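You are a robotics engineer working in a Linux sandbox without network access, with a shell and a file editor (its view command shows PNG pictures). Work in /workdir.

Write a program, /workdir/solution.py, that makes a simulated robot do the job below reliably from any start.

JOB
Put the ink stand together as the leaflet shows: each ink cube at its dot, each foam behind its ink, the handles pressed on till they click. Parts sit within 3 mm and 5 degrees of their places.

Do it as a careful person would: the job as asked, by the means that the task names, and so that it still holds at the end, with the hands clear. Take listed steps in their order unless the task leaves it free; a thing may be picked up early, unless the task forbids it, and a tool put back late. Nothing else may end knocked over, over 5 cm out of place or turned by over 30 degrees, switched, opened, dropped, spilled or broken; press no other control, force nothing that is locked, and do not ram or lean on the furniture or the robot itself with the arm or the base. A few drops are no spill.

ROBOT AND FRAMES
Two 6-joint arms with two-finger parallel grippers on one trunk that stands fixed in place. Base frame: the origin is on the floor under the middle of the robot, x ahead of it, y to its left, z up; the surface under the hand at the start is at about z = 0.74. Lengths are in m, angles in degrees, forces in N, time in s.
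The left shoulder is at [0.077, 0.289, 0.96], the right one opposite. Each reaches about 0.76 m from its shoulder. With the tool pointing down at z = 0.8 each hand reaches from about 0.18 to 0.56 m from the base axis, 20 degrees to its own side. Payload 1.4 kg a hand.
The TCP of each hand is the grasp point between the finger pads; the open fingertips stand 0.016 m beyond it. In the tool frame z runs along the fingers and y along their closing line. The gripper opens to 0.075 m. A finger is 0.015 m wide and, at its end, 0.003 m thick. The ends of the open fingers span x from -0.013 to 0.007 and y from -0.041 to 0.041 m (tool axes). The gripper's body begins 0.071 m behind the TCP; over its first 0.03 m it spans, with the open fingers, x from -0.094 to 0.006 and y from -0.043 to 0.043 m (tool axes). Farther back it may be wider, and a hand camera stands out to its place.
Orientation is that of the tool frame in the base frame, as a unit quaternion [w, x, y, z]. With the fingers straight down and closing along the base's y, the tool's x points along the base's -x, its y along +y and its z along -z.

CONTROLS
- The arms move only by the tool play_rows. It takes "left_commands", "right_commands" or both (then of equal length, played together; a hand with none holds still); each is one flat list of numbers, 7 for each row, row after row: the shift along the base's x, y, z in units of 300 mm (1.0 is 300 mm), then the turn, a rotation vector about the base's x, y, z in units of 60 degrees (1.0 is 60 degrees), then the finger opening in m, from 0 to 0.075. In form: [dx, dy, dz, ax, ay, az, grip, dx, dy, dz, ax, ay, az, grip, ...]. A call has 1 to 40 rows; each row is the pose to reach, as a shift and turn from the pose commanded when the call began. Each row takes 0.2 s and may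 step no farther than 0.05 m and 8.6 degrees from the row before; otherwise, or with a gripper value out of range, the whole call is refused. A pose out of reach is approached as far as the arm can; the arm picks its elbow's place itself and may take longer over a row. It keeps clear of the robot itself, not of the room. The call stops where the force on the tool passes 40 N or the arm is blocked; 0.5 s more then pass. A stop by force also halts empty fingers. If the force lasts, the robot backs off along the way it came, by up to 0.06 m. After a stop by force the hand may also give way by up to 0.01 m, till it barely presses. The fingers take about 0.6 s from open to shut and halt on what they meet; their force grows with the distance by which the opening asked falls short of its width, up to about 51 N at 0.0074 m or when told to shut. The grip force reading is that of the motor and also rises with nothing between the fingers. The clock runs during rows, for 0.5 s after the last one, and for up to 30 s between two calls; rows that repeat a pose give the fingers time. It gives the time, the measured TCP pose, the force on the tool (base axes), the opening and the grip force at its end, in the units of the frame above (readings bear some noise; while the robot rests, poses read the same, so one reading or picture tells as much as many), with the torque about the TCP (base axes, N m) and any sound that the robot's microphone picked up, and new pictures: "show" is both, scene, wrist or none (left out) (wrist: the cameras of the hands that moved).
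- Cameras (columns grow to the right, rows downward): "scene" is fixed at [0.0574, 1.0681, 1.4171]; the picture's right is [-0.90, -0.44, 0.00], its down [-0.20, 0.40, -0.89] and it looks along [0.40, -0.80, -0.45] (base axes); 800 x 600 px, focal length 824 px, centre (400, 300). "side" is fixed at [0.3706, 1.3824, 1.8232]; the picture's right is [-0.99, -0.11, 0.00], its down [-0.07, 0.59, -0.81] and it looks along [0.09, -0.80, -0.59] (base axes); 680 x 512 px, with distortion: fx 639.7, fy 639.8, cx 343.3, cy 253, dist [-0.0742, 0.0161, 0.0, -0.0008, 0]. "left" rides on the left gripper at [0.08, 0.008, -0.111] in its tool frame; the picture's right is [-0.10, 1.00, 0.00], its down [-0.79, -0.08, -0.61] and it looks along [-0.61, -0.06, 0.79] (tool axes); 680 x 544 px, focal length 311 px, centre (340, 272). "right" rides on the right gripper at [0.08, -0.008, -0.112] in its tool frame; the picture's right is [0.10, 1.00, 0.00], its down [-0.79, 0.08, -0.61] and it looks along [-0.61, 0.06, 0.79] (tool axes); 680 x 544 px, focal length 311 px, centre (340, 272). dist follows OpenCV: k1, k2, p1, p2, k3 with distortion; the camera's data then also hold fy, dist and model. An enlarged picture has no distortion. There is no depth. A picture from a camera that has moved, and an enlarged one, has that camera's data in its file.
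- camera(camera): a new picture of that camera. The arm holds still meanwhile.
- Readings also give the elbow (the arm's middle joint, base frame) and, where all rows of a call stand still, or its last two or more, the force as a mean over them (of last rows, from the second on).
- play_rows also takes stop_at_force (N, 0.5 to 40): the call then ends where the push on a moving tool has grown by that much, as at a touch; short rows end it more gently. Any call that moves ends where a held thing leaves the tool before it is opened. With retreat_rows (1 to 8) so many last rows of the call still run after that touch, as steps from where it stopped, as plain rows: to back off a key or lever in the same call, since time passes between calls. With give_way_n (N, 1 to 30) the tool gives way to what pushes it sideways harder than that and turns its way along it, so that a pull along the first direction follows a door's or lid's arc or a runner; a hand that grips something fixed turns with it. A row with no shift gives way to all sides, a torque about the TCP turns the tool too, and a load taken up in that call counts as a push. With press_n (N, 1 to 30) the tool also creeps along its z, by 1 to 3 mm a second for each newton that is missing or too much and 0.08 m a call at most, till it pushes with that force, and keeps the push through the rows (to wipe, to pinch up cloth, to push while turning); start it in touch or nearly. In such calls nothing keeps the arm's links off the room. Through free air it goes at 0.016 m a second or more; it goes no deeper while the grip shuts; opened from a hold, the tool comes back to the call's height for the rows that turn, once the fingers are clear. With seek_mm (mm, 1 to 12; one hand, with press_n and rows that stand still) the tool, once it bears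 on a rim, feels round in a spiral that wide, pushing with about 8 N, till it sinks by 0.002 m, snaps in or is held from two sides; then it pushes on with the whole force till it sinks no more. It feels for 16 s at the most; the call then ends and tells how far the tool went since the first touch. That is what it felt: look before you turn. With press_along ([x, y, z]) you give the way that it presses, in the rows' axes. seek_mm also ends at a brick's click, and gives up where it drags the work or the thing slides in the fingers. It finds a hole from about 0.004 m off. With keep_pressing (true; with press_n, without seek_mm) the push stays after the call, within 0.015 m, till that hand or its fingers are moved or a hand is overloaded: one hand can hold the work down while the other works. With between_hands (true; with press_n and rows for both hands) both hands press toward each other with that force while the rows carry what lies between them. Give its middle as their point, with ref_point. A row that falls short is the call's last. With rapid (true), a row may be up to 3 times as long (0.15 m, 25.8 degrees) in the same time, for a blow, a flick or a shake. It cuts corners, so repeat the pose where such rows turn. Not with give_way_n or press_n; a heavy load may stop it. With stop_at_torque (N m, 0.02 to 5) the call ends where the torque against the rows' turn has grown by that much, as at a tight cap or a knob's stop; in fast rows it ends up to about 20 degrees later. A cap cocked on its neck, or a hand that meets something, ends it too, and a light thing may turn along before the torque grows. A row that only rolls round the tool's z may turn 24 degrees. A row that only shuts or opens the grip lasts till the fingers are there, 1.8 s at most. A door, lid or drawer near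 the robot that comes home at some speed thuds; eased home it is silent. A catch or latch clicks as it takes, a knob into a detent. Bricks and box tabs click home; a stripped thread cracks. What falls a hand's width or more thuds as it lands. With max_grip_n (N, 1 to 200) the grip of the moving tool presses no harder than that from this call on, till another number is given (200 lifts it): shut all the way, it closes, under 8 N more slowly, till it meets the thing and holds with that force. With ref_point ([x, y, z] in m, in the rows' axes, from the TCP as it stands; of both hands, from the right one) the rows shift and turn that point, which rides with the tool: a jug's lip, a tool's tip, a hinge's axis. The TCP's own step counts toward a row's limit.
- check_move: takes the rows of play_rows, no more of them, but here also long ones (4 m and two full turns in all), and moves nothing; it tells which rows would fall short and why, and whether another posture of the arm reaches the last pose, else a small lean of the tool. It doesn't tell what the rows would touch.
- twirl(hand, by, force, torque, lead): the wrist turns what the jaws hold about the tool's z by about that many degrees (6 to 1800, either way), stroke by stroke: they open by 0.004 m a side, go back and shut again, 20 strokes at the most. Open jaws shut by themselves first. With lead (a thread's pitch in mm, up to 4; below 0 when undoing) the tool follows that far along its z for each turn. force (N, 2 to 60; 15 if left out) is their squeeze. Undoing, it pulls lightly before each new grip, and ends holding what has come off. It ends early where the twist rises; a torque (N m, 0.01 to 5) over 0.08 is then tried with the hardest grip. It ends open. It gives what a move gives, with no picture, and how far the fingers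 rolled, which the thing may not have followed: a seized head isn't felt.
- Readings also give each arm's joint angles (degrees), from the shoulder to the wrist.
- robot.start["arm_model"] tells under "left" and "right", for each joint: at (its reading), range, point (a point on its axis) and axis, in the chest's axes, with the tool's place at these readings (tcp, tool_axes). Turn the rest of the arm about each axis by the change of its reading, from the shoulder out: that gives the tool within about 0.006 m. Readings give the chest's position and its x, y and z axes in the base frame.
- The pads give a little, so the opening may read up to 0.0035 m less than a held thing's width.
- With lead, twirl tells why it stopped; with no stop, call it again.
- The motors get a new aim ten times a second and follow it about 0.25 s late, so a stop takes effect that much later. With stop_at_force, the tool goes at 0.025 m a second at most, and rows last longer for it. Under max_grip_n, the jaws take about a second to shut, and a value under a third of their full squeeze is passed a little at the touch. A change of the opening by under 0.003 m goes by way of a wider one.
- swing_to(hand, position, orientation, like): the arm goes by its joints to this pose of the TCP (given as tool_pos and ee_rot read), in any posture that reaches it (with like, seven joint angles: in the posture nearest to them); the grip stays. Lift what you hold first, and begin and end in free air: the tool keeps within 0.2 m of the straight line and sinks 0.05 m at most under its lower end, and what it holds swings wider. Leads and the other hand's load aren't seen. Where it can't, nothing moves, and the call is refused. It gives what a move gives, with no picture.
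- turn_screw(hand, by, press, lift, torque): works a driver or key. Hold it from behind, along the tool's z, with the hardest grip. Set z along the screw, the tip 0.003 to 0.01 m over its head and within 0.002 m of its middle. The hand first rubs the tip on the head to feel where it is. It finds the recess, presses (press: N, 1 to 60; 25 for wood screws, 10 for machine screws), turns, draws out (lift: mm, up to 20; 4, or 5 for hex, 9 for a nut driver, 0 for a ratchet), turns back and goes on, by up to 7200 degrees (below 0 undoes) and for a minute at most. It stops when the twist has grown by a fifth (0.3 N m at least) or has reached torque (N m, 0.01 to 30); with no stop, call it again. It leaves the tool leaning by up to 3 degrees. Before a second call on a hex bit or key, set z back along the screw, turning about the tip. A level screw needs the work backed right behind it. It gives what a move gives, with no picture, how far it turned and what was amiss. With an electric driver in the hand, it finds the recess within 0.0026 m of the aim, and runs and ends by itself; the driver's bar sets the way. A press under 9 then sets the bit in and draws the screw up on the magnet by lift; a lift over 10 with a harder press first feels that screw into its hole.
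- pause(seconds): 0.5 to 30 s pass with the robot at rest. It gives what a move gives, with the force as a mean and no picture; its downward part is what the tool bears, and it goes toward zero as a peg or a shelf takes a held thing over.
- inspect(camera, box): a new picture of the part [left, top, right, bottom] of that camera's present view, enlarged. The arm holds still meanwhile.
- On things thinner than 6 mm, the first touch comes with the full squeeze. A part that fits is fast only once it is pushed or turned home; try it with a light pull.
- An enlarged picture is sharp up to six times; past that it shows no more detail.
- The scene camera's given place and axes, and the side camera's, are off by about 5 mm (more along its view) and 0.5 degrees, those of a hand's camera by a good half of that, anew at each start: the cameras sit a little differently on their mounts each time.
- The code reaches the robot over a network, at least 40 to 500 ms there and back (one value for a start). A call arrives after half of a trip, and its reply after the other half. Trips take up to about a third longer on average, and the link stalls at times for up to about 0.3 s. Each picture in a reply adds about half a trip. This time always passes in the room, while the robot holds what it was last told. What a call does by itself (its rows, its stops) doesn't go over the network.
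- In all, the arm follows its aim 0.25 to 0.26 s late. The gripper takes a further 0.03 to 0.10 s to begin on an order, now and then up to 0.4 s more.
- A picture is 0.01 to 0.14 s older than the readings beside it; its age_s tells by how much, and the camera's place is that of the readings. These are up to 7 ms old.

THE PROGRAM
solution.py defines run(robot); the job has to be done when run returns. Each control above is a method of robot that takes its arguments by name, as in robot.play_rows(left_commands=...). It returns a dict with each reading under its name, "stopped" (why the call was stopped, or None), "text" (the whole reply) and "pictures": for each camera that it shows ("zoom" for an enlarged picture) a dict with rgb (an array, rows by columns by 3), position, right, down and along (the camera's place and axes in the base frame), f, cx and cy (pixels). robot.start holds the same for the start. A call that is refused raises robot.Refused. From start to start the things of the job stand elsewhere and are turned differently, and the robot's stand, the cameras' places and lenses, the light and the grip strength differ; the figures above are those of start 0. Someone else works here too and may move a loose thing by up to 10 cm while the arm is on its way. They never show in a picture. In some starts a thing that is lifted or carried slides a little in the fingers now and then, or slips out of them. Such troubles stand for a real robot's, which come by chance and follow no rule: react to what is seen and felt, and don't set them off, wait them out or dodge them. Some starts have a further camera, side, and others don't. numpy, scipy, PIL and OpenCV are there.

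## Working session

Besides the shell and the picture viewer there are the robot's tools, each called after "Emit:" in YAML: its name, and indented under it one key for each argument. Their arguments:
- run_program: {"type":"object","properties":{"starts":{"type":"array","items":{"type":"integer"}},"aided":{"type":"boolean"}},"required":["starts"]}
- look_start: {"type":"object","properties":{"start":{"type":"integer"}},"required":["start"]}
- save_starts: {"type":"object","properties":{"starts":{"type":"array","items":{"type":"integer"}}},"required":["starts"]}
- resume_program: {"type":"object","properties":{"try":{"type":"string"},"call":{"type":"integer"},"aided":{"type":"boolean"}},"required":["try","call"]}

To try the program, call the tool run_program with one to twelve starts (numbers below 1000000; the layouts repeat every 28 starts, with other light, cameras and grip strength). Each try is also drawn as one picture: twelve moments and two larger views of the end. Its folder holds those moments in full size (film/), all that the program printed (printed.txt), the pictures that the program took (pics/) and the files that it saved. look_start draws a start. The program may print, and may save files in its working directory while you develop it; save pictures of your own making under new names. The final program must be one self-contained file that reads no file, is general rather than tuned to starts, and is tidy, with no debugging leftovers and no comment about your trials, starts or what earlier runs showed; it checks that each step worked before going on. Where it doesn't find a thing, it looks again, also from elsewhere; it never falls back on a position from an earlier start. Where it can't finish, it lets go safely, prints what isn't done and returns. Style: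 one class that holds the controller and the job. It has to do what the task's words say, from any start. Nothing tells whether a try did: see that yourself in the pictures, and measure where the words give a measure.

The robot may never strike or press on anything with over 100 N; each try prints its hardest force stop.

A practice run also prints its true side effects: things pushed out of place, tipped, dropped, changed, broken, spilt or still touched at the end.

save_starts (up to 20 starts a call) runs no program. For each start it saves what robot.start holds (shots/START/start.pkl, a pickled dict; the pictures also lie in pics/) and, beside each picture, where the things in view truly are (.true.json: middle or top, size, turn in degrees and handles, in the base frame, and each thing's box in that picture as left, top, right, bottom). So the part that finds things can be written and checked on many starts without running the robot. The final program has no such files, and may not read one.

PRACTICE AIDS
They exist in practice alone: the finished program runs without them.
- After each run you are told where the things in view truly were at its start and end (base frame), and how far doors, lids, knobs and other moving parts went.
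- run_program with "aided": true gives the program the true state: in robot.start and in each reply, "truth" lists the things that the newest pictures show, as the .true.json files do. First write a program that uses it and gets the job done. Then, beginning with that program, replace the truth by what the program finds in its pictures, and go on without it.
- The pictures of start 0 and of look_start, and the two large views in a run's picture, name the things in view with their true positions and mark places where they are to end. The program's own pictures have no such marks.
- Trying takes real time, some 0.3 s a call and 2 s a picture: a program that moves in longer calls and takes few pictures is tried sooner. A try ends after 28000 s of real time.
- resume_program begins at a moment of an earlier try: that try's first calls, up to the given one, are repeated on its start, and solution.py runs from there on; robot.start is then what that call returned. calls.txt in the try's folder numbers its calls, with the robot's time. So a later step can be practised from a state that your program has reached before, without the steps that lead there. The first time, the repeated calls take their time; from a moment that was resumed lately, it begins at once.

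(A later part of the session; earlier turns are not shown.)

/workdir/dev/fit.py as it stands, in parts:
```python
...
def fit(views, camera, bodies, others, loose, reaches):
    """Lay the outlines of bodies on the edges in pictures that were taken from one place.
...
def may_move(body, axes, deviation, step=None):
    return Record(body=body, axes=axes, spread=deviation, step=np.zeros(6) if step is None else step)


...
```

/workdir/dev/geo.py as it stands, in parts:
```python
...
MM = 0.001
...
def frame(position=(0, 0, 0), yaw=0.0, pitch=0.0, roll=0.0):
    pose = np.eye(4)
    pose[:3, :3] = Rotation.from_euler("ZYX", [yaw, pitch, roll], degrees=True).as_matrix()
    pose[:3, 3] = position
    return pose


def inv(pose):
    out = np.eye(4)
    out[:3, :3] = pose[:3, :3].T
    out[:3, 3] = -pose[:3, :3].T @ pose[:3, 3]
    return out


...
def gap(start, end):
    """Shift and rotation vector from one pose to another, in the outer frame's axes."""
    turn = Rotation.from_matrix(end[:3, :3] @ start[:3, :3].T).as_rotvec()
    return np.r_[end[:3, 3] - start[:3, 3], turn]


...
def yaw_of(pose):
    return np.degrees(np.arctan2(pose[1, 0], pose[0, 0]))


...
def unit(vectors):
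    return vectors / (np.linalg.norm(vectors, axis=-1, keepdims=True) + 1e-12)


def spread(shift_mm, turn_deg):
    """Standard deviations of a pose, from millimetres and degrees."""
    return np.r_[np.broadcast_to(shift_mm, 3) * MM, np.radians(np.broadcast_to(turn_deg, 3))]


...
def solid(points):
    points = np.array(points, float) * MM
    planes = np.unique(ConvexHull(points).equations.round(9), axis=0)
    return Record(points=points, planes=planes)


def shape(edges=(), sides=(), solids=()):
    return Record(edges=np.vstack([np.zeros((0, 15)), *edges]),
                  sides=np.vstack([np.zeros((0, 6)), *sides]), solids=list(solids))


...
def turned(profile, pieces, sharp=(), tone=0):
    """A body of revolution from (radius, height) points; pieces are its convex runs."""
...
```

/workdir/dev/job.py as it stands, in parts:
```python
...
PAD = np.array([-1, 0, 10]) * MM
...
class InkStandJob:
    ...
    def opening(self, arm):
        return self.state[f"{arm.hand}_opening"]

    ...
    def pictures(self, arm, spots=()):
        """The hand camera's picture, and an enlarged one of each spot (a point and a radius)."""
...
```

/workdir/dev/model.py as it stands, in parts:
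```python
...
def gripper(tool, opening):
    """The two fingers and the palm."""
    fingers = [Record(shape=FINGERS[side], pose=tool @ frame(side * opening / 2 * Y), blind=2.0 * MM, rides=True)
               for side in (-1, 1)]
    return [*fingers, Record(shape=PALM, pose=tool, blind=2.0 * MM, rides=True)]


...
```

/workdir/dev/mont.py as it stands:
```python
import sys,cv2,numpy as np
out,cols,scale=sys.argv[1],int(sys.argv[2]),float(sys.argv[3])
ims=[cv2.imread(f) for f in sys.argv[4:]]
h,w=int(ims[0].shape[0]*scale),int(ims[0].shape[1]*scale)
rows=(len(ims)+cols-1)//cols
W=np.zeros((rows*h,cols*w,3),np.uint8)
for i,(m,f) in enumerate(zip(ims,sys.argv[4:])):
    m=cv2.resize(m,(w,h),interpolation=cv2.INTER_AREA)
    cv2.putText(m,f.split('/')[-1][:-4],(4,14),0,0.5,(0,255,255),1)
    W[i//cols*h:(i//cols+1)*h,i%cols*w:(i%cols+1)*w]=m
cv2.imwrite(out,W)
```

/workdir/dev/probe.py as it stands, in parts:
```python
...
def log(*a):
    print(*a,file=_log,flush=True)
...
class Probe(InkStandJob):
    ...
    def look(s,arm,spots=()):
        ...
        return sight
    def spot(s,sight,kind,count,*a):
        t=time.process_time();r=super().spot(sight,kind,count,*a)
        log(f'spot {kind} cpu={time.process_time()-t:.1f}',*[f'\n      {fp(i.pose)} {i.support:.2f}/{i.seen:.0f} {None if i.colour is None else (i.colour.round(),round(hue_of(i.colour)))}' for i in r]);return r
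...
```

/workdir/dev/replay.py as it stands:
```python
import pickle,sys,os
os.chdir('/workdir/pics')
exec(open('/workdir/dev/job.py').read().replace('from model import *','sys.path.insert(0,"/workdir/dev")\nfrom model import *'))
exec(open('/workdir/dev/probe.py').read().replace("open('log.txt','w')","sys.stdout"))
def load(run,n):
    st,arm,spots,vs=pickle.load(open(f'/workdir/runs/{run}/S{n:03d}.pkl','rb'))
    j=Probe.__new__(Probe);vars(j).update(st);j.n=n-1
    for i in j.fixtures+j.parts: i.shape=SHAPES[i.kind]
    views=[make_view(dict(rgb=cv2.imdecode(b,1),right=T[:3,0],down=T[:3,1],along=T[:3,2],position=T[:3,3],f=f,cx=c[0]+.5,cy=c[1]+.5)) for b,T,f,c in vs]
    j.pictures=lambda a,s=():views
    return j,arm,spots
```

Emit:
run_program:
  starts: [1,5,13,8]
  aided: true

```text
start 1: the program crashed; ended at 34 s after 14 calls; force stops 0; side effects: none; picture: runs/016_start1/film.png
truly, at the start (base frame, m): beech upright middle [0.49, 0.245, 0.785], turned -90.0 degrees; beech upright middle [0.49, 0.325, 0.785], turned -90.0 degrees; well bar middle [0.605, 0.277, 0.765], turned -90.0 degrees; mint green ink cube middle [0.47, -0.198, 0.76], turned -90.0 degrees; mint green blending foam middle [0.535, -0.266, 0.756], turned -90.0 degrees; teal ink cube middle [0.476, -0.257, 0.76], turned -17.0 degrees; teal blending foam middle [0.535, -0.13, 0.756], turned -90.0 degrees; blue ink cube middle [0.47, -0.13, 0.76], turned -90.0 degrees; blue blending foam middle [0.535, -0.198, 0.756], turned -90.0 degrees; beech handle middle [0.6, -0.13, 0.78], turned -90.0 degrees; beech handle middle [0.589, -0.183, 0.78], turned -127.0 degrees; beech handle middle [0.6, -0.266, 0.78], turned -90.0 degrees; ink stand base middle [0.492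, 0.045, 0.76], turned -90.0 degrees; ink project board middle [0.565, 0.045, 0.751], turned -90.0 degrees
truly, at the end (base frame, m): beech upright middle [0.49, 0.245, 0.785], turned -90.0 degrees; beech upright middle [0.49, 0.325, 0.785], turned -90.0 degrees; well bar middle [0.605, 0.277, 0.765], turned -90.0 degrees; mint green ink cube middle [0.47, -0.198, 0.76], turned -90.0 degrees; mint green blending foam middle [0.535, -0.266, 0.756], turned -90.0 degrees; teal ink cube middle [0.476, -0.257, 0.76], turned -17.0 degrees; teal blending foam middle [0.535, -0.13, 0.756], turned -90.0 degrees; blue ink cube middle [0.444, -0.114, 0.76], turned -91.0 degrees; blue blending foam middle [0.535, -0.198, 0.756], turned -90.0 degrees; beech handle middle [0.6, -0.13, 0.78], turned -90.0 degrees; beech handle middle [0.589, -0.183, 0.78], turned -127.0 degrees; beech handle middle [0.6, -0.266, 0.78], turned -90.0 degrees; ink stand base middle [0.492, 0.045, 0.76], turned -90.0 degrees; ink project board middle [0.565, 0.045, 0.751], turned -90.0 degrees; teal tea towel middle [0.507, 0.557, 0.749], its own corners [[0.405, 0.679, 0.741], [0.416, 0.435, 0.741], [0.596, 0.432, 0.742], [0.607, 0.677, 0.741]], 53% lying open; ink stand leaflet middle [0.842, 0.082, 0.873], turned -91.0 degrees
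Traceback (most recent call last):
  File "solution.py", line 1437, in run
    try: j.run()
         ~~~~~^^
  File "solution.py", line 1345, in run
    self.install(cube, self.base, (POCKET_X, y, -POCKET_DEPTH))
    ~~~~~~~~~~~~^^^^^^^^^^^^^^^^^^^^^^^^^^^^^^^^^^^^^^^^^^^^^^^
  File "solution.py", line 1328, in install
    self.take(part, plan)
    ~~~~~~~~~^^^^^^^^^^^^
  File "solution.py", line 1188, in take
    look_at_it(self.spots_on(part))
    ~~~~~~~~~~^^^^^^^^^^^^^^^^^^^^^
  File "solution.py", line 1183, in look_at_it
    self.look(arm, *spots)
    ~~~~~~~~~^^^^^^^^^^^^^
  File "solution.py", line 1399, in look
    try: sight=super().look(arm,spots)
               ~~~~~~~~~~~~^^^^^^^^^^^
  File "solution.py", line 950, in look
    self.follow_parts(sight, things, arm)
    ~~~~~~~~~~~~~~~~~^^^^^^^^^^^^^^^^^^^^
  File "solution.py", line 1000, in follow_parts
    self.find_again(sight, item)
    ~~~~~~~~~~~~~~~^^^^^^^^^^^^^
  File "solution.py", line 1004, in find_again
    found = self.spot(sight, part.kind, 3, anywhere=True)
TypeError: Probe.spot() got an unexpected keyword argument 'anywhere'

start 5: the program crashed; ended at 497 s after 360 calls; force stops 0; side effects: is handle1 is still touched; picture: runs/016_start5/film.png
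truly, at the start (base frame, m): beech upright middle [0.49, 0.295, 0.785], turned -90.0 degrees; beech upright middle [0.49, 0.375, 0.785], turned -90.0 degrees; well bar middle [0.605, 0.327, 0.765], turned -90.0 degrees; mint green ink cube middle [0.483, -0.161, 0.76], turned -72.0 degrees; mint green blending foam middle [0.535, -0.216, 0.756], turned -90.0 degrees; teal ink cube middle [0.47, -0.216, 0.76], turned -90.0 degrees; teal blending foam middle [0.535, -0.08, 0.756], turned -90.0 degrees; blue ink cube middle [0.47, -0.08, 0.76], turned -90.0 degrees; blue blending foam middle [0.535, -0.148, 0.756], turned -90.0 degrees; beech handle middle [0.6, -0.08, 0.78], turned -90.0 degrees; beech handle middle [0.6, -0.148, 0.78], turned -90.0 degrees; beech handle middle [0.6, -0.216, 0.78], turned -90.0 degrees; ink stand base middle [0.492, 0.095, 0.76], turned -90.0 degrees; ink project board middle [0.565, 0.095, 0.751], turned -90.0 degrees
truly, at the end (base frame, m): beech upright middle [0.526, -0.007, 0.793], turned -90.0 degrees; beech upright middle [0.527, 0.197, 0.793], turned -91.0 degrees; well bar middle [0.526, 0.094, 0.822], turned -90.0 degrees; mint green ink cube middle [0.46, 0.155, 0.772], turned 0.0 degrees; mint green blending foam middle [0.527, 0.154, 0.83], turned -1.0 degrees; teal ink cube middle [0.459, 0.096, 0.772], turned -90.0 degrees; teal blending foam middle [0.526, 0.094, 0.83], turned -90.0 degrees; blue ink cube middle [0.46, 0.036, 0.772], turned -90.0 degrees; blue blending foam middle [0.524, 0.033, 0.833], turned -46.0 degrees; beech handle middle [0.527, 0.154, 0.87], turned -76.0 degrees; beech handle middle [0.526, 0.093, 0.888], turned -60.0 degrees; beech handle middle [0.6, -0.216, 0.78], turned -90.0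 degrees; ink stand base middle [0.492, 0.095, 0.76], turned -90.0 degrees; ink project board middle [0.565, 0.095, 0.751], turned -90.0 degrees; ink stand leaflet middle [0.837, 0.089, 0.873], turned -89.0 degrees; teal tea towel middle [0.507, 0.607, 0.749], its own corners [[0.405, 0.729, 0.741], [0.416, 0.485, 0.741], [0.596, 0.482, 0.742], [0.607, 0.727, 0.741]], 53% lying open
Traceback (most recent call last):
  File "solution.py", line 1437, in run
    try: j.run()
         ~~~~~^^
  File "solution.py", line 1356, in run
    self.install(handle, foam, (0, 0, FOAM_HEIGHT))
    ~~~~~~~~~~~~^^^^^^^^^^^^^^^^^^^^^^^^^^^^^^^^^^^
  File "solution.py", line 1329, in install
    self.put(part, plan, goal)
    ~~~~~~~~^^^^^^^^^^^^^^^^^^
  File "solution.py", line 1220, in put
    self.look_at_load(arm, spots)
    ~~~~~~~~~~~~~~~~~^^^^^^^^^^^^
  File "solution.py", line 1206, in look_at_load
    self.look(arm, spots)
    ~~~~~~~~~^^^^^^^^^^^^
  File "solution.py", line 1399, in look
    try: sight=super().look(arm,spots)
               ~~~~~~~~~~~~^^^^^^^^^^^
  File "solution.py", line 950, in look
    self.follow_parts(sight, things, arm)
    ~~~~~~~~~~~~~~~~~^^^^^^^^^^^^^^^^^^^^
  File "solution.py", line 1000, in follow_parts
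    self.find_again(sight, item)
    ~~~~~~~~~~~~~~~^^^^^^^^^^^^^
  File "solution.py", line 1004, in find_again
    found = self.spot(sight, part.kind, 3, anywhere=True)
TypeError: Probe.spot() got an unexpected keyword argument 'anywhere'

start 13: the program crashed; ended at 483 s after 377 calls; force stops 0; side effects: is handle1 is still touched; picture: runs/016_start13/film.png
truly, at the start (base frame, m): beech upright middle [0.49, 0.145, 0.785], turned -90.0 degrees; beech upright middle [0.49, 0.225, 0.785], turned -90.0 degrees; well bar middle [0.605, 0.177, 0.765], turned -90.0 degrees; mint green ink cube middle [0.475, -0.311, 0.76], turned 89.0 degrees; mint green blending foam middle [0.535, -0.366, 0.756], turned -90.0 degrees; teal ink cube middle [0.47, -0.366, 0.76], turned -90.0 degrees; teal blending foam middle [0.546, -0.211, 0.756], turned -116.0 degrees; blue ink cube middle [0.47, -0.23, 0.76], turned -90.0 degrees; blue blending foam middle [0.535, -0.298, 0.756], turned -90.0 degrees; beech handle middle [0.6, -0.23, 0.78], turned -90.0 degrees; beech handle middle [0.6, -0.298, 0.78], turned -90.0 degrees; beech handle middle [0.6, -0.366, 0.78], turned -90.0 degrees; ink stand base middle [0.492, -0.055, 0.76], turned -90.0 degrees; ink project board middle [0.565, -0.055, 0.751], turned -90.0 degrees
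truly, at the end (base frame, m): beech upright middle [0.528, -0.157, 0.793], turned -90.0 degrees; beech upright middle [0.527, 0.047, 0.793], turned -90.0 degrees; well bar middle [0.528, -0.054, 0.822], turned -90.0 degrees; mint green ink cube middle [0.46, 0.005, 0.772], turned 90.0 degrees; mint green blending foam middle [0.529, 0.005, 0.83], turned -77.0 degrees; teal ink cube middle [0.461, -0.055, 0.772], turned -90.0 degrees; teal blending foam middle [0.529, -0.055, 0.83], turned 168.0 degrees; blue ink cube middle [0.46, -0.114, 0.772], turned -90.0 degrees; blue blending foam middle [0.525, -0.114, 0.833], turned -91.0 degrees; beech handle middle [0.529, 0.005, 0.87], turned -75.0 degrees; beech handle middle [0.532, -0.058, 0.887], turned -60.0 degrees; beech handle middle [0.6, -0.366, 0.78], turned -90.0 degrees; ink stand base middle [0.492, -0.055, 0.76], turned -90.0 degrees; ink project board middle [0.565, -0.055, 0.751], turned -90.0 degrees; ink stand leaflet middle [0.842, 0.01, 0.873], turned -91.0 degrees; teal tea towel middle [0.507, 0.457, 0.749], its own corners [[0.404, 0.579, 0.741], [0.416, 0.335, 0.741], [0.596, 0.333, 0.742], [0.606, 0.578, 0.741]], 53% lying open
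Traceback (most recent call last):
  File "solution.py", line 1437, in run
    try: j.run()
         ~~~~~^^
  File "solution.py", line 1356, in run
    self.install(handle, foam, (0, 0, FOAM_HEIGHT))
    ~~~~~~~~~~~~^^^^^^^^^^^^^^^^^^^^^^^^^^^^^^^^^^^
  File "solution.py", line 1329, in install
    self.put(part, plan, goal)
    ~~~~~~~~^^^^^^^^^^^^^^^^^^
  File "solution.py", line 1220, in put
    self.look_at_load(arm, spots)
    ~~~~~~~~~~~~~~~~~^^^^^^^^^^^^
  File "solution.py", line 1206, in look_at_load
    self.look(arm, spots)
    ~~~~~~~~~^^^^^^^^^^^^
  File "solution.py", line 1399, in look
    try: sight=super().look(arm,spots)
               ~~~~~~~~~~~~^^^^^^^^^^^
  File "solution.py", line 950, in look
    self.follow_parts(sight, things, arm)
    ~~~~~~~~~~~~~~~~~^^^^^^^^^^^^^^^^^^^^
  File "solution.py", line 1000, in follow_parts
    self.find_again(sight, item)
    ~~~~~~~~~~~~~~~^^^^^^^^^^^^^
  File "solution.py", line 1004, in find_again
    found = self.spot(sight, part.kind, 3, anywhere=True)
TypeError: Probe.spot() got an unexpected keyword argument 'anywhere'

start 8: the program crashed; ended at 466 s after 333 calls; force stops 0; side effects: is handle0 is still touched; picture: runs/016_start8/film.png
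truly, at the start (base frame, m): beech upright middle [0.49, 0.195, 0.785], turned -90.0 degrees; beech upright middle [0.49, 0.275, 0.785], turned -90.0 degrees; well bar middle [0.605, 0.227, 0.765], turned -90.0 degrees; mint green ink cube middle [0.47, -0.248, 0.76], turned -90.0 degrees; mint green blending foam middle [0.535, -0.316, 0.756], turned -90.0 degrees; teal ink cube middle [0.451, -0.317, 0.76], turned -163.0 degrees; teal blending foam middle [0.535, -0.18, 0.756], turned -90.0 degrees; blue ink cube middle [0.465, -0.164, 0.76], turned -2.0 degrees; blue blending foam middle [0.535, -0.248, 0.756], turned -90.0 degrees; beech handle middle [0.591, -0.181, 0.78], turned 52.0 degrees; beech handle middle [0.6, -0.248, 0.78], turned -90.0 degrees; beech handle middle [0.6, -0.316, 0.78], turned -90.0 degrees; ink stand base middle [0.492, -0.005, 0.76], turned -90.0 degrees; ink project board middle [0.565, -0.005, 0.751], turned -90.0 degrees
truly, at the end (base frame, m): beech upright middle [0.528, -0.107, 0.793], turned -90.0 degrees; beech upright middle [0.527, 0.097, 0.793], turned -90.0 degrees; well bar middle [0.527, -0.005, 0.822], turned -90.0 degrees; mint green ink cube middle [0.459, 0.055, 0.772], turned -90.0 degrees; mint green blending foam middle [0.527, 0.056, 0.83], turned -46.0 degrees; teal ink cube middle [0.46, -0.005, 0.772], turned -180.0 degrees; teal blending foam middle [0.524, -0.004, 0.833], turned -89.0 degrees; blue ink cube middle [0.461, -0.065, 0.772], turned -90.0 degrees; blue blending foam middle [0.526, -0.065, 0.833], turned -90.0 degrees; beech handle middle [0.53, 0.054, 0.889], turned 82.0 degrees; beech handle middle [0.6, -0.248, 0.78], turned -90.0 degrees; beech handle middle [0.6, -0.316, 0.78],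 turned -90.0 degrees; ink stand base middle [0.492, -0.005, 0.76], turned -90.0 degrees; ink project board middle [0.565, -0.005, 0.751], turned -90.0 degrees; ink stand leaflet middle [0.848, 0.018, 0.873], turned -92.0 degrees; teal tea towel middle [0.507, 0.507, 0.749], its own corners [[0.405, 0.629, 0.741], [0.416, 0.385, 0.741], [0.596, 0.382, 0.742], [0.607, 0.627, 0.741]], 53% lying open
Traceback (most recent call last):
  File "solution.py", line 1437, in run
    try: j.run()
         ~~~~~^^
  File "solution.py", line 1356, in run
    self.install(handle, foam, (0, 0, FOAM_HEIGHT))
    ~~~~~~~~~~~~^^^^^^^^^^^^^^^^^^^^^^^^^^^^^^^^^^^
  File "solution.py", line 1329, in install
    self.put(part, plan, goal)
    ~~~~~~~~^^^^^^^^^^^^^^^^^^
  File "solution.py", line 1220, in put
    self.look_at_load(arm, spots)
    ~~~~~~~~~~~~~~~~~^^^^^^^^^^^^
  File "solution.py", line 1206, in look_at_load
    self.look(arm, spots)
    ~~~~~~~~~^^^^^^^^^^^^
  File "solution.py", line 1399, in look
    try: sight=super().look(arm,spots)
               ~~~~~~~~~~~~^^^^^^^^^^^
  File "solution.py", line 950, in look
    self.follow_parts(sight, things, arm)
    ~~~~~~~~~~~~~~~~~^^^^^^^^^^^^^^^^^^^^
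  File "solution.py", line 1000, in follow_parts
    self.find_again(sight, item)
    ~~~~~~~~~~~~~~~^^^^^^^^^^^^^
  File "solution.py", line 1004, in find_again
    found = self.spot(sight, part.kind, 3, anywhere=True)
TypeError: Probe.spot() got an unexpected keyword argument 'anywhere'
```

```bash
cd /workdir/dev; sed -i 's/def spot(s,sight,kind,count,\*a):/def spot(s,sight,kind,count,*a,**k):/; s/super().spot(sight,kind,count,\*a)/super().spot(sight,kind,count,*a,**k)/' probe.py; cat > sh.sh <<'E'
#!/bin/bash
# short view of a log: sh.sh run [from-plan] [to-plan] [extra regex]
awk -v a=${2:-0} -v b=${3:-99} '/PLAN/{n++} n>=a&&n<=b' /workdir/runs/$1/log.txt | grep -E "^ \* [^m]|PLAN|TEXT|TROUBLE|FAILED|STOPPED|LOST${4:+|$4}" | sed -E 's/^(look[0-9]+) .* ([a-z]+[0-9.\/]+!LOST).*/\1 \2/' | cut -c1-${W:-130}
E
./sh.sh 016_start8 7 9 "held|truth|^look"
```

```text
PLAN left cost 5.34 lean 15 roll 9 turn 0 (-38.1 -0.9 25.9 | 87.7 -8.7 -164.8)
look48 #203 l cpu=0.9 surprise [5.4 -4.3 1.7 | -0.0 0.3 -0.1] boa1.00/25 bas0.59/17 sto0.87/192 bar0.84/356
     truth bar est-true [ 0.9 -0.3  0. ] tilt 0 0.0
look49 #206 l cpu=0.2 surprise [0.1 -0.8 0.2 | 0.0 -0.1 -0.0] boa1.00/23 sto0.89/145 bar0.78/192
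look50 #212 l cpu=0.5 surprise [-0.1 0.4 -1.0 | -0.0 0.2 -0.0] boa1.00/32 bas0.57/10 sto0.96/160 bar0.77/300
     held bar [-1.0 -0.1 -0.5 | 0.5 -0.1 -0.4] (616.5 206.7 775.1 | 0.6 1.9 -0.1)
     truth bar est-true [ 0.5 -0.2  0.1] tilt 2 1.9
look51 #216 l cpu=0.9 surprise [-0.4 2.3 -0.4 | 0.2 0.1 0.0] boa0.96/25 bas0.84/242 bar0.73/375 cub0.99/115 han0.88/14 upr0.71/47 
     held bar [0.0 0.1 0.2 | -0.2 0.1 0.0] (546.8 -22.4 847.6 | 0.3 -0.3 0.3)
     truth bar est-true [-0.3 -1.  -0.4] tilt 1 0.5
look52 #220 l cpu=0.3 surprise [0.2 -0.1 -0.2 | -0.0 -0.0 0.1] boa0.96/25 bas0.86/239 bar0.74/374 cub0.99/115 han0.89/10 upr0.68/4
     held bar [0.0 0.0 0.0 | -0.0 0.0 0.0] (547.7 -24.4 838.5 | 0.8 -0.3 0.2)
     truth bar est-true [-0.4 -1.   0.5] tilt 0 0.3
look53 #226 l cpu=0.3 surprise [-0.6 -0.4 0.4 | 0.1 -0.0 -0.1] boa1.00/31 bas0.85/248 bar0.67/358 cub0.84/119 han0.79/15 upr0.91/3
     held bar [0.1 -0.0 -0.0 | -0.2 0.2 0.0] (546.0 -25.6 816.2 | 0.8 -0.3 0.1)
     truth bar est-true [-0.1 -0.2  0.2] tilt 0 0.3
 * left [-0.1 -0.2 0.2 | 0.2 -0.3 0.0]
look54 #232 l cpu=0.5 surprise [-0.3 -0.8 -0.3 | -0.1 0.1 -0.0] boa0.96/23 bas0.87/190 bar0.75/472 cub0.97/113 han1.00/8 han0.94/8
 * placed [-0.2 -0.0 0.3 | 0.1 0.3 0.2]
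PLAN right cost 2.15 lean 30 roll 0 turn 45 (5.7 -0.0 21.6 | 180.0 -30.0 180.0)
look55 #236 r cpu=0.3 surprise [0.7 -0.4 0.3 | -0.1 -0.1 -0.1] boa0.95/44 bas0.73/11 foa0.83/44 foa0.82/31 foa0.91/100 han0.97/90 
     truth foam est-true [-0.3 -0.3  0.4] tilt 0 0.0
look56 #239 r cpu=0.2 surprise [-0.2 -0.5 0.4 | -0.0 -0.0 -0.0] boa1.00/30 foa0.81/30 foa0.79/32 foa0.79/29 han1.00/38 han0.93/46
look57 #245 r cpu=0.5 surprise [-0.2 0.5 -0.4 | 0.0 0.0 -0.0] boa0.92/48 bas0.69/13 foa0.83/48 foa0.79/31 foa0.90/62 han0.96/55 ha
     held foam [-1.9 0.4 2.2 | -0.1 -0.4 0.0] (556.5 -335.1 769.0 | 0.4 0.3 0.2)
     truth foam est-true [ 3.7  0.4 -1.5] tilt 1 0.4
look58 #248 r cpu=0.5 surprise [-0.1 -1.3 0.7 | -0.2 -0.0 -0.2] boa0.99/88 bas0.87/47 sto0.89/226 bar0.82/293 cub0.95/49 foa0.80/6
     held foam [-0.3 0.0 0.4 | -0.1 -0.0 -0.2] (546.1 33.1 847.0 | 45.4 -0.5 -0.2)
     truth foam est-true [ 3.2  3.1 -1.5] tilt 0 0.5
look59 #251 r cpu=0.3 surprise [-0.2 0.1 0.1 | -0.0 0.0 0.1] boa0.98/92 bas0.85/55 sto0.89/216 bar0.80/275 cub0.97/54 foa0.80/62 u
     held foam [-0.0 0.0 0.1 | 0.1 0.0 0.1] (546.0 34.6 836.7 | 45.4 0.0 -0.2)
     truth foam est-true [ 3.1  3.7 -1.7] tilt 1 0.2
look60 #256 r cpu=0.3 surprise [-0.3 0.7 0.3 | 0.0 -0.1 -0.1] boa0.97/91 bas0.82/67 sto0.92/212 bar0.73/274 cub0.98/57 foa0.64/36 
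     held foam [0.9 0.0 0.3 | -0.1 0.8 -0.0] (546.3 35.4 824.3 | 45.6 0.2 -0.1)
     truth foam est-true [ 2.3  3.6 -2.1] tilt 6 0.3
 * left [0.6 1.3 1.4 | -0.3 0.1 0.0]
look61 #261 r cpu=0.4 surprise [0.0 -0.1 -0.7 | -0.1 0.1 0.1] boa1.00/97 bas0.84/47 sto0.87/201 bar0.80/304 cub0.98/50 foa0.82/66 
     truth foam est-true [ 0.5 -0.2  0.9] tilt 0 0.1
 * placed [0.8 0.5 0.4 | 0.0 0.1 0.0]
PLAN right cost 1.60 lean 25 roll 0 turn 0 (4.5 -0.0 21.9 | 180.0 -25.0 180.0)
look62 #264 r cpu=0.4 surprise [0.2 0.7 0.2 | 0.2 -0.0 0.2] boa0.81/21 bas0.88/71 bar0.66/92 foa0.78/38 foa0.88/101 han0.89/45 han
     truth foam est-true [ 0.4 -0.1  0.4] tilt 0 0.0
look63 #267 r cpu=0.2 surprise [-0.2 0.8 0.3 | -0.1 -0.1 0.0] boa1.00/19 bas0.88/55 bar0.79/65 foa0.78/31 foa0.73/29 han0.92/48 ha
look64 #273 r cpu=0.4 surprise [-0.0 -0.6 -0.4 | -0.0 0.0 0.0] boa0.88/17 bas0.95/78 bar0.71/81 foa0.84/47 foa0.95/58 han0.91/46 h
     held foam [-3.5 0.5 3.6 | 0.1 -1.3 -0.0] (558.4 -202.3 768.9 | 0.4 -0.6 -0.2)
     truth foam est-true [ 4.8  0.4 -2.6] tilt 1 0.6
look65 #276 r cpu=0.5 surprise [0.4 -0.2 0.2 | 0.0 0.1 -0.0] boa1.00/62 bas0.69/46 sto0.95/65 bar0.67/382 cub0.98/40 cub0.98/18 fo
     held foam [-0.1 -0.0 0.2 | 0.0 0.0 -0.0] (548.5 -24.8 847.8 | 0.9 -0.1 0.1)
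     truth bar est-true [ 0.   0.4 -0. ] tilt 0 0.0
     truth foam est-true [ 4.4  0.1 -2.6] tilt 1 0.2
look66 #279 r cpu=0.3 surprise [-0.3 -0.1 -0.6 | 0.0 -0.0 -0.0] boa0.97/70 bas0.75/67 sto0.91/53 bar0.65/349 cub0.99/51 cub0.99/40
     held foam [0.0 0.0 -0.0 | -0.0 0.0 -0.0] (544.7 -26.9 829.9 | 0.6 0.7 -0.2)
     truth bar est-true [-0.   0.4 -0. ] tilt 0 0.0
     truth foam est-true [ 4.6  0.1 -2.6] tilt 2 0.7
look67 #286 r cpu=0.5 surprise [-0.0 0.1 0.7 | -0.0 -0.0 0.0] boa0.97/64 bas0.74/67 sto0.91/50 bar0.61/344 cub0.99/50 cub0.98/38 f
     held foam [0.3 -0.0 -0.3 | -0.0 1.2 0.0] (546.5 -24.6 825.4 | 0.6 0.7 0.3)
     truth bar est-true [-0.1  0.4 -0. ] tilt 0 0.0
     truth foam est-true [ 4.5  0.4 -2.1] tilt 2 0.8
 * left [0.5 1.1 2.4 | 0.3 0.7 0.0]
look68 #291 r cpu=0.4 surprise [-0.2 0.3 -0.3 | -0.1 0.0 0.1] boa1.00/74 bas0.67/48 sto0.96/66 bar0.66/374 cub0.99/41 cub0.98/21 f
     truth bar est-true [-0.   0.3 -0. ] tilt 0 0.0
     truth foam est-true [ 2.9 -0.6 -2.5] tilt 12 0.0
 * placed [-0.1 0.1 0.0 | 0.0 0.0 0.0]
```

```bash
cd /workdir/runs/016_start8; python3 ../../dev/mont.py /workdir/pics/m.jpg 2 1.0 L062_1.jpg L064_1.jpg L066_1.jpg L068_1.jpg; grep -A3 "look63 " log.txt | cut -c1-200; grep "play#27[0-2]" log.txt | cut -c1-200
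```

```text
look63 #267 r cpu=0.2 surprise [-0.2 0.8 0.3 | -0.1 -0.1 0.0] boa1.00/19 bas0.88/55 bar0.79/65 foa0.78/31 foa0.73/29 han0.92/48 han0.98/35 han0.95/10 upr0.81/32
  play#268 t=386.6 r n=5 read 529.6 -178.3 774.4 lag [1.1 0.5 3.9 | -0.1 -0.4 0.2] dq 0.08 -0.51 0.03 0.07 0.11 -0.17 op 48.3 F [-0.3, -0.3, 1.5] 
 * miss [-0.3 0.1 -2.6 | 0.1 0.2 -0.2]
  play#269 t=389.9 r n=1 read 528.3 -179.1 770.2 lag [-0.2 -0.3 -0.3 | -0.1 -0.2 0.2] dq 0.00 -0.14 0.41 -0.47 0.02 -0.21 op 31.5 F [-0.4, -0.7, 0.3] {'max_grip_n': 6}
  play#270 t=390.9 r n=2 read 528.3 -179.1 770.2 lag [-0.2 -0.3 -0.3 | -0.1 -0.2 0.2] dq 0.00 -0.14 0.41 -0.47 0.02 -0.21 op 31.5 F [-0.1, -0.9, -0.4] 
  play#271 t=392.6 r n=5 read 526.6 -179.5 792.4 lag [-0.8 0.2 -2.4 | -0.1 0.3 0.1] dq 0.06 0.36 -0.13 0.10 0.02 -0.09 op 31.5 F [0.1, -0.2, -1.2] 
```

View /workdir/pics/m.jpg

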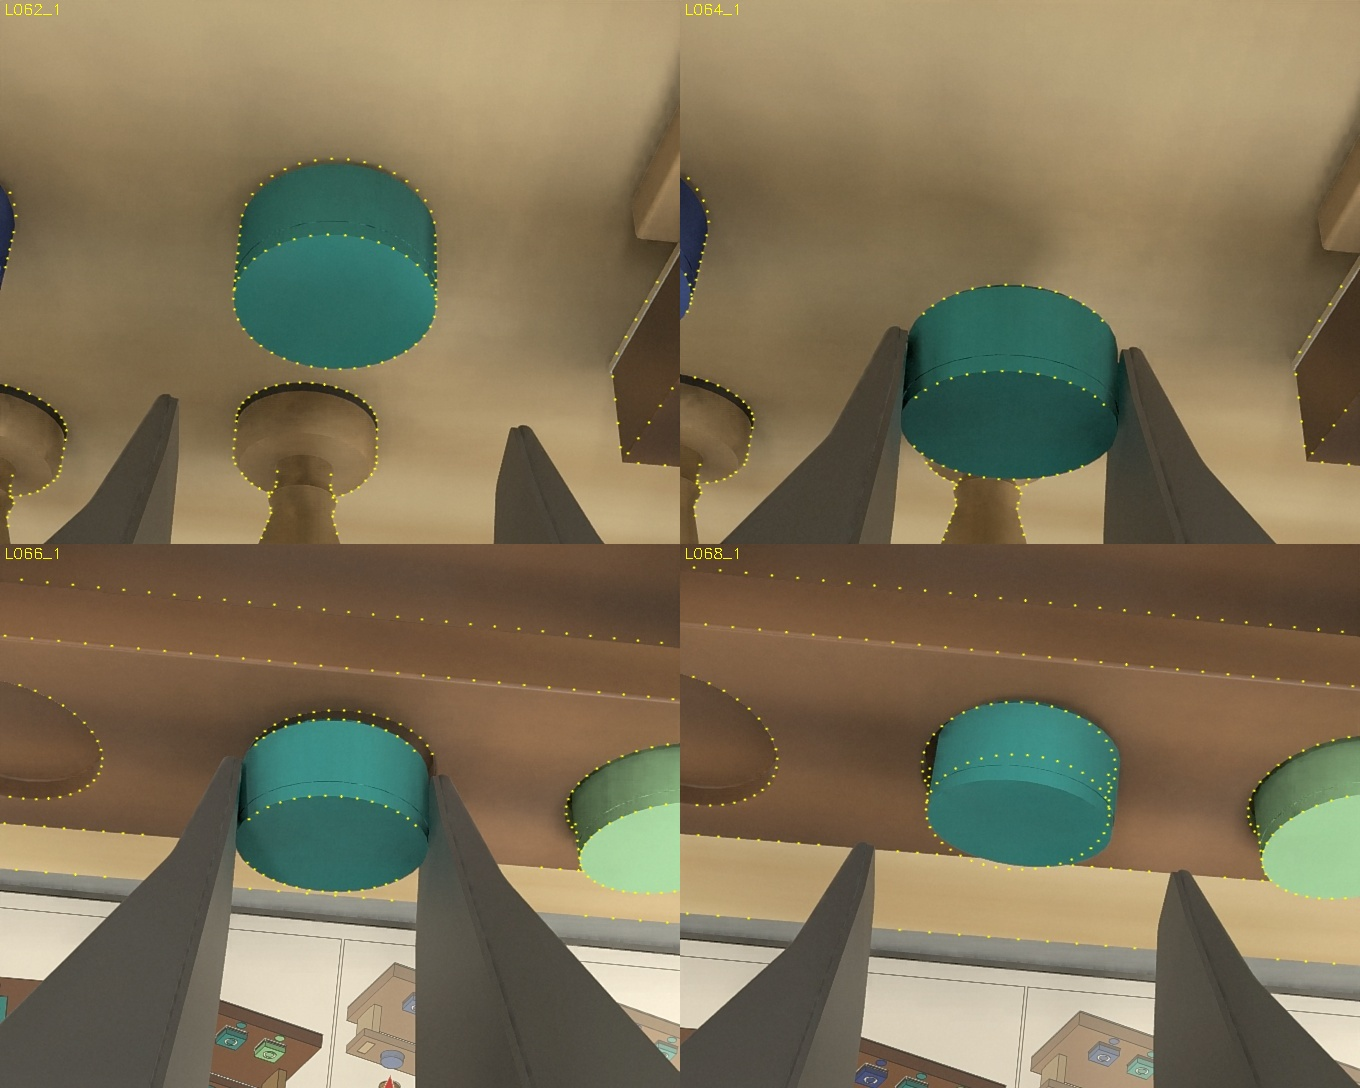

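```bash
cd /workdir/runs; for r in 016_start5 016_start13 016_start8; do echo $r; grep -A1 -E "^     held" $r/log.txt | grep -v "^--" | awk '/held/{k=$2;next} $1=="truth"&&$2==k{print}' | sed -E 's/ +truth ([a-z]+) est-true \[ *([-0-9.]+) +([-0-9.]+) +([-0-9.]+) *\] tilt ([0-9]+) ([0-9.]+)/\1 \2 \3 \4 \5 \6/' | awk '{n[$1]++;for(i=2;i<=4;i++){s[$1,i]+=$i;q[$1,i]+=$i*$i};t[$1]+=($5-$6)^2} END{for(k in n){printf "%s n=%d",k,n[k];for(i=2;i<=4;i++)printf "  %.1f±%.1f",s[k,i]/n[k],sqrt(q[k,i]/n[k]-(s[k,i]/n[k])^2);printf " tilt %.1f\n",sqrt(t[k]/n[k])}}'; done
cd /workdir/dev; cat > t18.py <<'E'
exec(open('/workdir/dev/replay.py').read())
import re,glob
def squashed(sx,sy,h=15):
    s=turned([(15.85,0),(15.85,h)],[(0,1)],sharp=(0,1));k=np.array([sx,sy,1])
    e=s.edges.copy();e[:,:3]*=k;e[:,3:6]=unit(e[:,3:6]*k)
    return shape([e],solids=[solid(s.solids[0].points*k/MM)])
for run in('016_start5','016_start13','016_start8','014_start0'):
    L=open(f'/workdir/runs/{run}/log.txt').read()
    prev=False
    for f in sorted(glob.glob(f'/workdir/runs/{run}/S*.pkl')):
        n=int(f[-7:-4]);st,arm,*_=pickle.load(open(f,'rb'))
        now=arm.held is not None and arm.held.kind=='foam'
        if now and not prev:
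            j,arm,spots=load(run,n);views=j.pictures(arm);g=arm.held.grasp.copy()
            g=g@frame(yaw=yaw_of(inv(g)))@frame(yaw=180)
            hand=gripper(np.eye(4),j.opening(arm));out=[]
            for sx,sy in[(1,1),(1,.97),(1,.95),(1,.93),(1.02,.95),(1.03,.93)]:
                it=Record(shape=squashed(sx,sy),pose=g,blind=0,rides=False)
                r=fit(views[1:],arm.mount,[it],hand,[may_move(0,frame(PAD),spread((3,1,3),(2,3,2)))],(5,3,2,2))
                d=gap(g,r.poses[0]);out.append(f'{d[:3]@unit(PAD-arm.mount[:3,3])*1000:5.1f}/{np.degrees(d[4]):4.1f}/{r.support[0]:.2f}')
            print(run,n,round(j.opening(arm)*1000,1),j.state[arm.hand+'_finger_force'],*out)
        prev=now
E
python3 t18.py
```

```text
016_start5
cube n=10  0.0±0.6  -0.2±0.4  0.2±0.3 tilt 0.6
upright n=7  -0.6±0.4  0.5±0.3  0.9±0.3 tilt 0.4
foam n=12  1.9±1.7  1.7±1.3  -1.5±0.6 tilt 0.6
handle n=2  1.1±0.4  -0.1±0.1  -0.3±0.2 tilt 0.2
bar n=4  -0.4±0.4  0.2±0.3  -0.1±0.2 tilt 0.5
016_start13
cube n=11  0.2±0.3  -0.2±0.2  0.1±0.4 tilt 0.6
upright n=15  -1.0±1.2  -0.1±0.5  1.4±1.3 tilt 1.0
foam n=9  3.9±1.0  0.7±1.0  -2.0±0.6 tilt 0.7
handle n=2  0.8±0.1  -0.1±0.0  0.2±0.2 tilt 0.3
bar n=4  -0.2±0.3  -0.7±0.2  -0.1±0.3 tilt 0.4
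016_start8
cube n=11  0.2±0.4  -0.1±0.3  0.0±0.3 tilt 0.5
upright n=12  -0.4±0.7  0.3±0.3  0.9±0.5 tilt 0.4
foam n=9  3.8±0.8  1.5±1.4  -2.0±0.4 tilt 2.0
handle n=1  0.1±0.0  -0.2±0.0  0.3±0.0 tilt 0.1
bar n=3  -0.0±0.4  -0.5±0.4  0.3±0.2 tilt 0.3
016_start5 47 31.3 5.7   2.0/-1.1/0.87   0.1/-0.6/0.60  -0.2/-0.8/0.52  -0.0/-1.1/0.48  -0.2/ 0.4/0.47  -0.1/ 0.9/0.35
016_start5 54 31.3 7.1   1.2/-0.8/1.00  -0.4/-0.1/0.67   0.1/-0.4/0.49  -0.1/-0.2/0.43   0.6/ 0.8/0.44   0.3/ 1.6/0.38
016_start5 61 31.1 9.6   4.4/-0.7/1.00   3.7/-0.6/0.87   3.0/-0.6/0.76   2.4/-0.5/0.79   3.4/-0.2/0.78   2.9/ 0.0/0.71
016_start5 68 31.3 7.3   5.9/-1.1/1.00   5.0/-1.0/0.85   4.2/-0.8/0.74   3.2/-0.7/0.66   4.2/-0.4/0.67   1.1/ 0.4/0.52
016_start13 61 31.3 5.5   4.6/-1.1/0.93   3.9/-0.9/0.80   3.3/-0.8/0.73   2.5/-0.7/0.60   3.8/-0.4/0.73   3.0/-0.0/0.60
016_start13 68 31.1 6.8  -0.9/-0.1/0.61  -0.9/-0.2/0.39  -1.7/ 0.3/0.45   0.4/-0.6/0.52  -1.7/ 0.4/0.43   1.3/-0.6/0.52
016_start13 75 31.5 6.2   4.0/-1.2/0.92   2.6/-0.9/0.63   1.2/-0.5/0.52  -0.2/-0.2/0.48  -0.1/ 0.6/0.53  -0.8/ 1.1/0.48
016_start8 57 31.2 5.6   2.9/-0.4/0.96   2.2/-0.3/0.81   1.7/-0.3/0.71   1.3/-0.2/0.61   2.2/ 0.2/0.70   1.5/ 0.5/0.54
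016_start8 64 31.5 7.1   4.6/-1.2/0.93   3.9/-1.2/0.76   3.3/-1.1/0.68   2.6/-0.9/0.57   2.1/-0.2/0.49   1.1/ 0.3/0.47
016_start8 71 31.2 7.4   4.2/-1.0/0.98   1.0/-0.2/0.58  -1.4/ 0.4/0.51  -0.4/ 0.1/0.41  -2.6/ 1.5/0.55  -1.8/ 1.6/0.43
014_start0 44 30.9 8.6   4.0/-0.6/1.00   3.4/-0.6/0.93   2.9/-0.5/0.84   2.7/-0.5/0.78   3.3/-0.2/0.82   3.2/-0.1/0.76
014_start0 50 30.9 9.6   3.6/-0.7/0.97   2.9/-0.6/0.88   2.3/-0.6/0.82   1.6/-0.5/0.69   2.7/-0.2/0.80   2.0/ 0.1/0.60
014_start0 56 31.5 6.4   4.8/-1.3/0.93   4.1/-1.2/0.76   1.8/-0.7/0.58   0.6/-0.4/0.50  -0.2/ 0.4/0.52  -1.0/ 0.8/0.48
014_start0 66 30.9 7.6  -0.9/-2.8/0.43  -0.3/-1.3/0.48   0.3/-1.0/0.44   0.3/-1.8/0.36   2.0/-2.0/0.40   0.9/-1.8/0.34
```

```bash
cd /workdir/dev; ./sh.sh 016_start13 1 20; echo; ./sh.sh 016_start5 1 20 | grep -v placed
```

```text
PLAN right cost 0.00 lean 0 roll 0 turn 0 (-1.0 -0.0 24.5 | -180.0 -0.0 180.0)
 * left [0.2 0.7 4.6 | -0.4 0.1 0.2]
 * placed [0.2 -0.2 -0.1 | -1.9 -0.7 -0.7]
PLAN right cost 0.04 lean 5 roll -0 turn 0 (0.3 0.0 25.1 | -180.0 -5.0 -180.0)
 * left [0.7 -0.3 3.2 | -0.0 -0.9 -0.1]
 * placed [1.3 -0.6 -0.1 | -0.3 -0.6 -0.3]
PLAN right cost 0.36 lean 15 roll -0 turn 0 (3.2 0.0 25.7 | -180.0 -15.0 -180.0)
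 * left [0.7 -0.2 1.9 | -0.1 -0.3 0.0]
 * placed [0.4 -0.6 -0.0 | -0.1 -0.3 0.1]
PLAN left cost 0.00 lean -0 roll 0 turn 0 (-1.2 -0.1 55.0 | -180.0 0.3 179.8)
 * left [-0.1 -1.1 0.7 | 0.0 -0.2 0.2]
 * placed [0.2 -1.3 2.8 | -0.3 -0.6 -0.4]
PLAN right cost 1.00 lean 24 roll 0 turn 0 (18.7 -0.2 53.3 | 180.0 -24.4 179.7)
 * left [-2.0 0.5 5.2 | 0.4 -0.7 -0.2]
 * placed [-1.4 -0.2 2.1 | 0.2 0.2 -1.2]
PLAN right cost 0.36 lean 15 roll -0 turn 0 (11.2 0.1 55.1 | -180.0 -15.2 -179.8)
 * left [-0.7 -0.7 1.5 | -0.0 0.5 0.1]
 * placed [-0.8 -0.6 1.1 | -0.1 0.7 0.3]
PLAN left cost 0.64 lean 20 roll -0 turn 0 (15.2 0.1 54.3 | -180.0 -20.1 -179.8)
 * left [0.6 -0.5 0.5 | 0.1 -0.8 0.4]
 * placed [-0.2 -0.6 -0.8 | 0.1 0.9 0.2]
PLAN left cost 5.74 lean 20 roll 9 turn 0 (-36.4 -1.0 29.6 | 86.9 -8.5 -159.8)
 * left [0.4 -0.5 -0.1 | 0.0 0.0 -0.0]
 * placed [0.4 0.2 0.1 | -0.0 0.0 0.0]
PLAN right cost 2.06 lean 30 roll 0 turn 15 (5.7 -0.0 21.6 | 180.0 -30.0 180.0)
 * left [1.1 0.9 2.6 | -0.1 0.8 0.1]
 * placed [1.0 -0.3 0.5 | -0.0 0.2 -0.0]
PLAN right cost 2.72 lean 35 roll -0 turn -75 (6.9 0.0 21.2 | -102.2 -8.8 146.0)
 * left [1.5 1.7 3.2 | 0.1 -1.0 0.0]
 * placed [0.7 -0.5 0.5 | -0.1 0.2 -0.1]
PLAN right cost 1.27 lean 20 roll -0 turn 0 (3.3 0.0 21.9 | -180.0 -20.0 -179.9)
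 * left [-0.3 0.9 2.3 | 0.3 0.9 0.2]
 * placed [-0.2 0.1 -0.0 | 0.0 0.0 0.0]
PLAN right cost 1.97 lean 35 roll -0 turn 0 (26.1 0.1 48.7 | -180.0 -35.0 -179.9)
 * before [0.1 -0.6 4.1 | 0.1 0.2 0.2]
 * press [-1.7 -0.1 -4.5 | -0.2 0.2 -0.1]
   TEXT 356 heard: snap
 * press [-3.4 -0.7 -7.1 | -0.6 0.8 -0.1]
 * placed [-0.0 0.2 -0.9 | 0.2 -0.1 0.1]
PLAN right cost 1.43 lean 25 roll -0 turn 105 (18.7 0.0 52.2 | -180.0 -25.1 -180.0)

PLAN right cost 0.36 lean 15 roll -0 turn 0 (3.2 0.0 25.7 | -180.0 -15.0 -180.0)
 * left [0.3 0.6 3.1 | 0.2 -0.4 0.1]
PLAN right cost 1.44 lean 30 roll -0 turn 0 (7.7 0.0 25.1 | -180.0 -30.0 -180.0)
 * left [0.4 0.9 0.6 | -0.0 -0.8 -0.1]
PLAN right cost 2.75 lean 40 roll 0 turn 90 (10.5 -0.0 23.7 | 180.0 -40.1 180.0)
 * left [-0.4 0.1 2.3 | -0.1 0.2 -0.0]
PLAN left cost 1.44 lean 30 roll 0 turn 0 (23.1 -0.1 51.5 | 180.0 -30.1 179.9)
 * left [-1.3 0.6 1.3 | 0.2 0.1 0.1]
PLAN left cost 0.16 lean 10 roll -0 turn 0 (7.0 0.0 55.5 | 180.0 -10.0 -180.0)
 * left [0.1 0.4 1.1 | 0.3 -0.3 0.3]
PLAN left cost 4.52 lean -0 roll 12 turn 0 (-1.0 -1.1 15.4 | 90.0 -12.0 180.0)
 * left [-1.1 -0.6 0.3 | 0.3 0.4 -0.1]
PLAN right cost 0.64 lean 5 roll 0 turn 0 (-0.0 -0.0 21.1 | -180.0 -5.0 180.0)
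 * left [-0.7 0.0 -1.7 | -0.3 -0.4 -0.3]
PLAN left cost 0.35 lean 0 roll 0 turn 90 (-1.0 0.0 20.5 | 180.0 0.0 180.0)
 * left [-0.2 -0.2 0.4 | 0.2 0.2 0.2]
PLAN right cost 3.03 lean 35 roll -0 turn 0 (6.9 0.0 21.2 | -129.3 -23.9 153.7)
 * left [1.4 2.2 1.1 | 0.2 -0.4 -0.1]
PLAN right cost 2.05 lean 30 roll 0 turn 45 (5.7 -0.0 21.6 | 180.0 -30.2 180.0)
 * left [-0.4 0.5 3.2 | -0.3 0.3 0.0]
PLAN right cost 4.04 lean 50 roll -0 turn -75 (35.5 0.0 40.5 | -157.3 -47.8 162.8)
 * before [0.8 -0.6 3.7 | -0.1 -0.1 0.0]
   TEXT 340 heard: snap
 * press [-2.8 -0.1 -3.6 | -0.6 0.6 0.1]
PLAN right cost 2.61 lean 40 roll -0 turn 30 (29.5 0.0 46.3 | -180.0 -40.0 -180.0)
```

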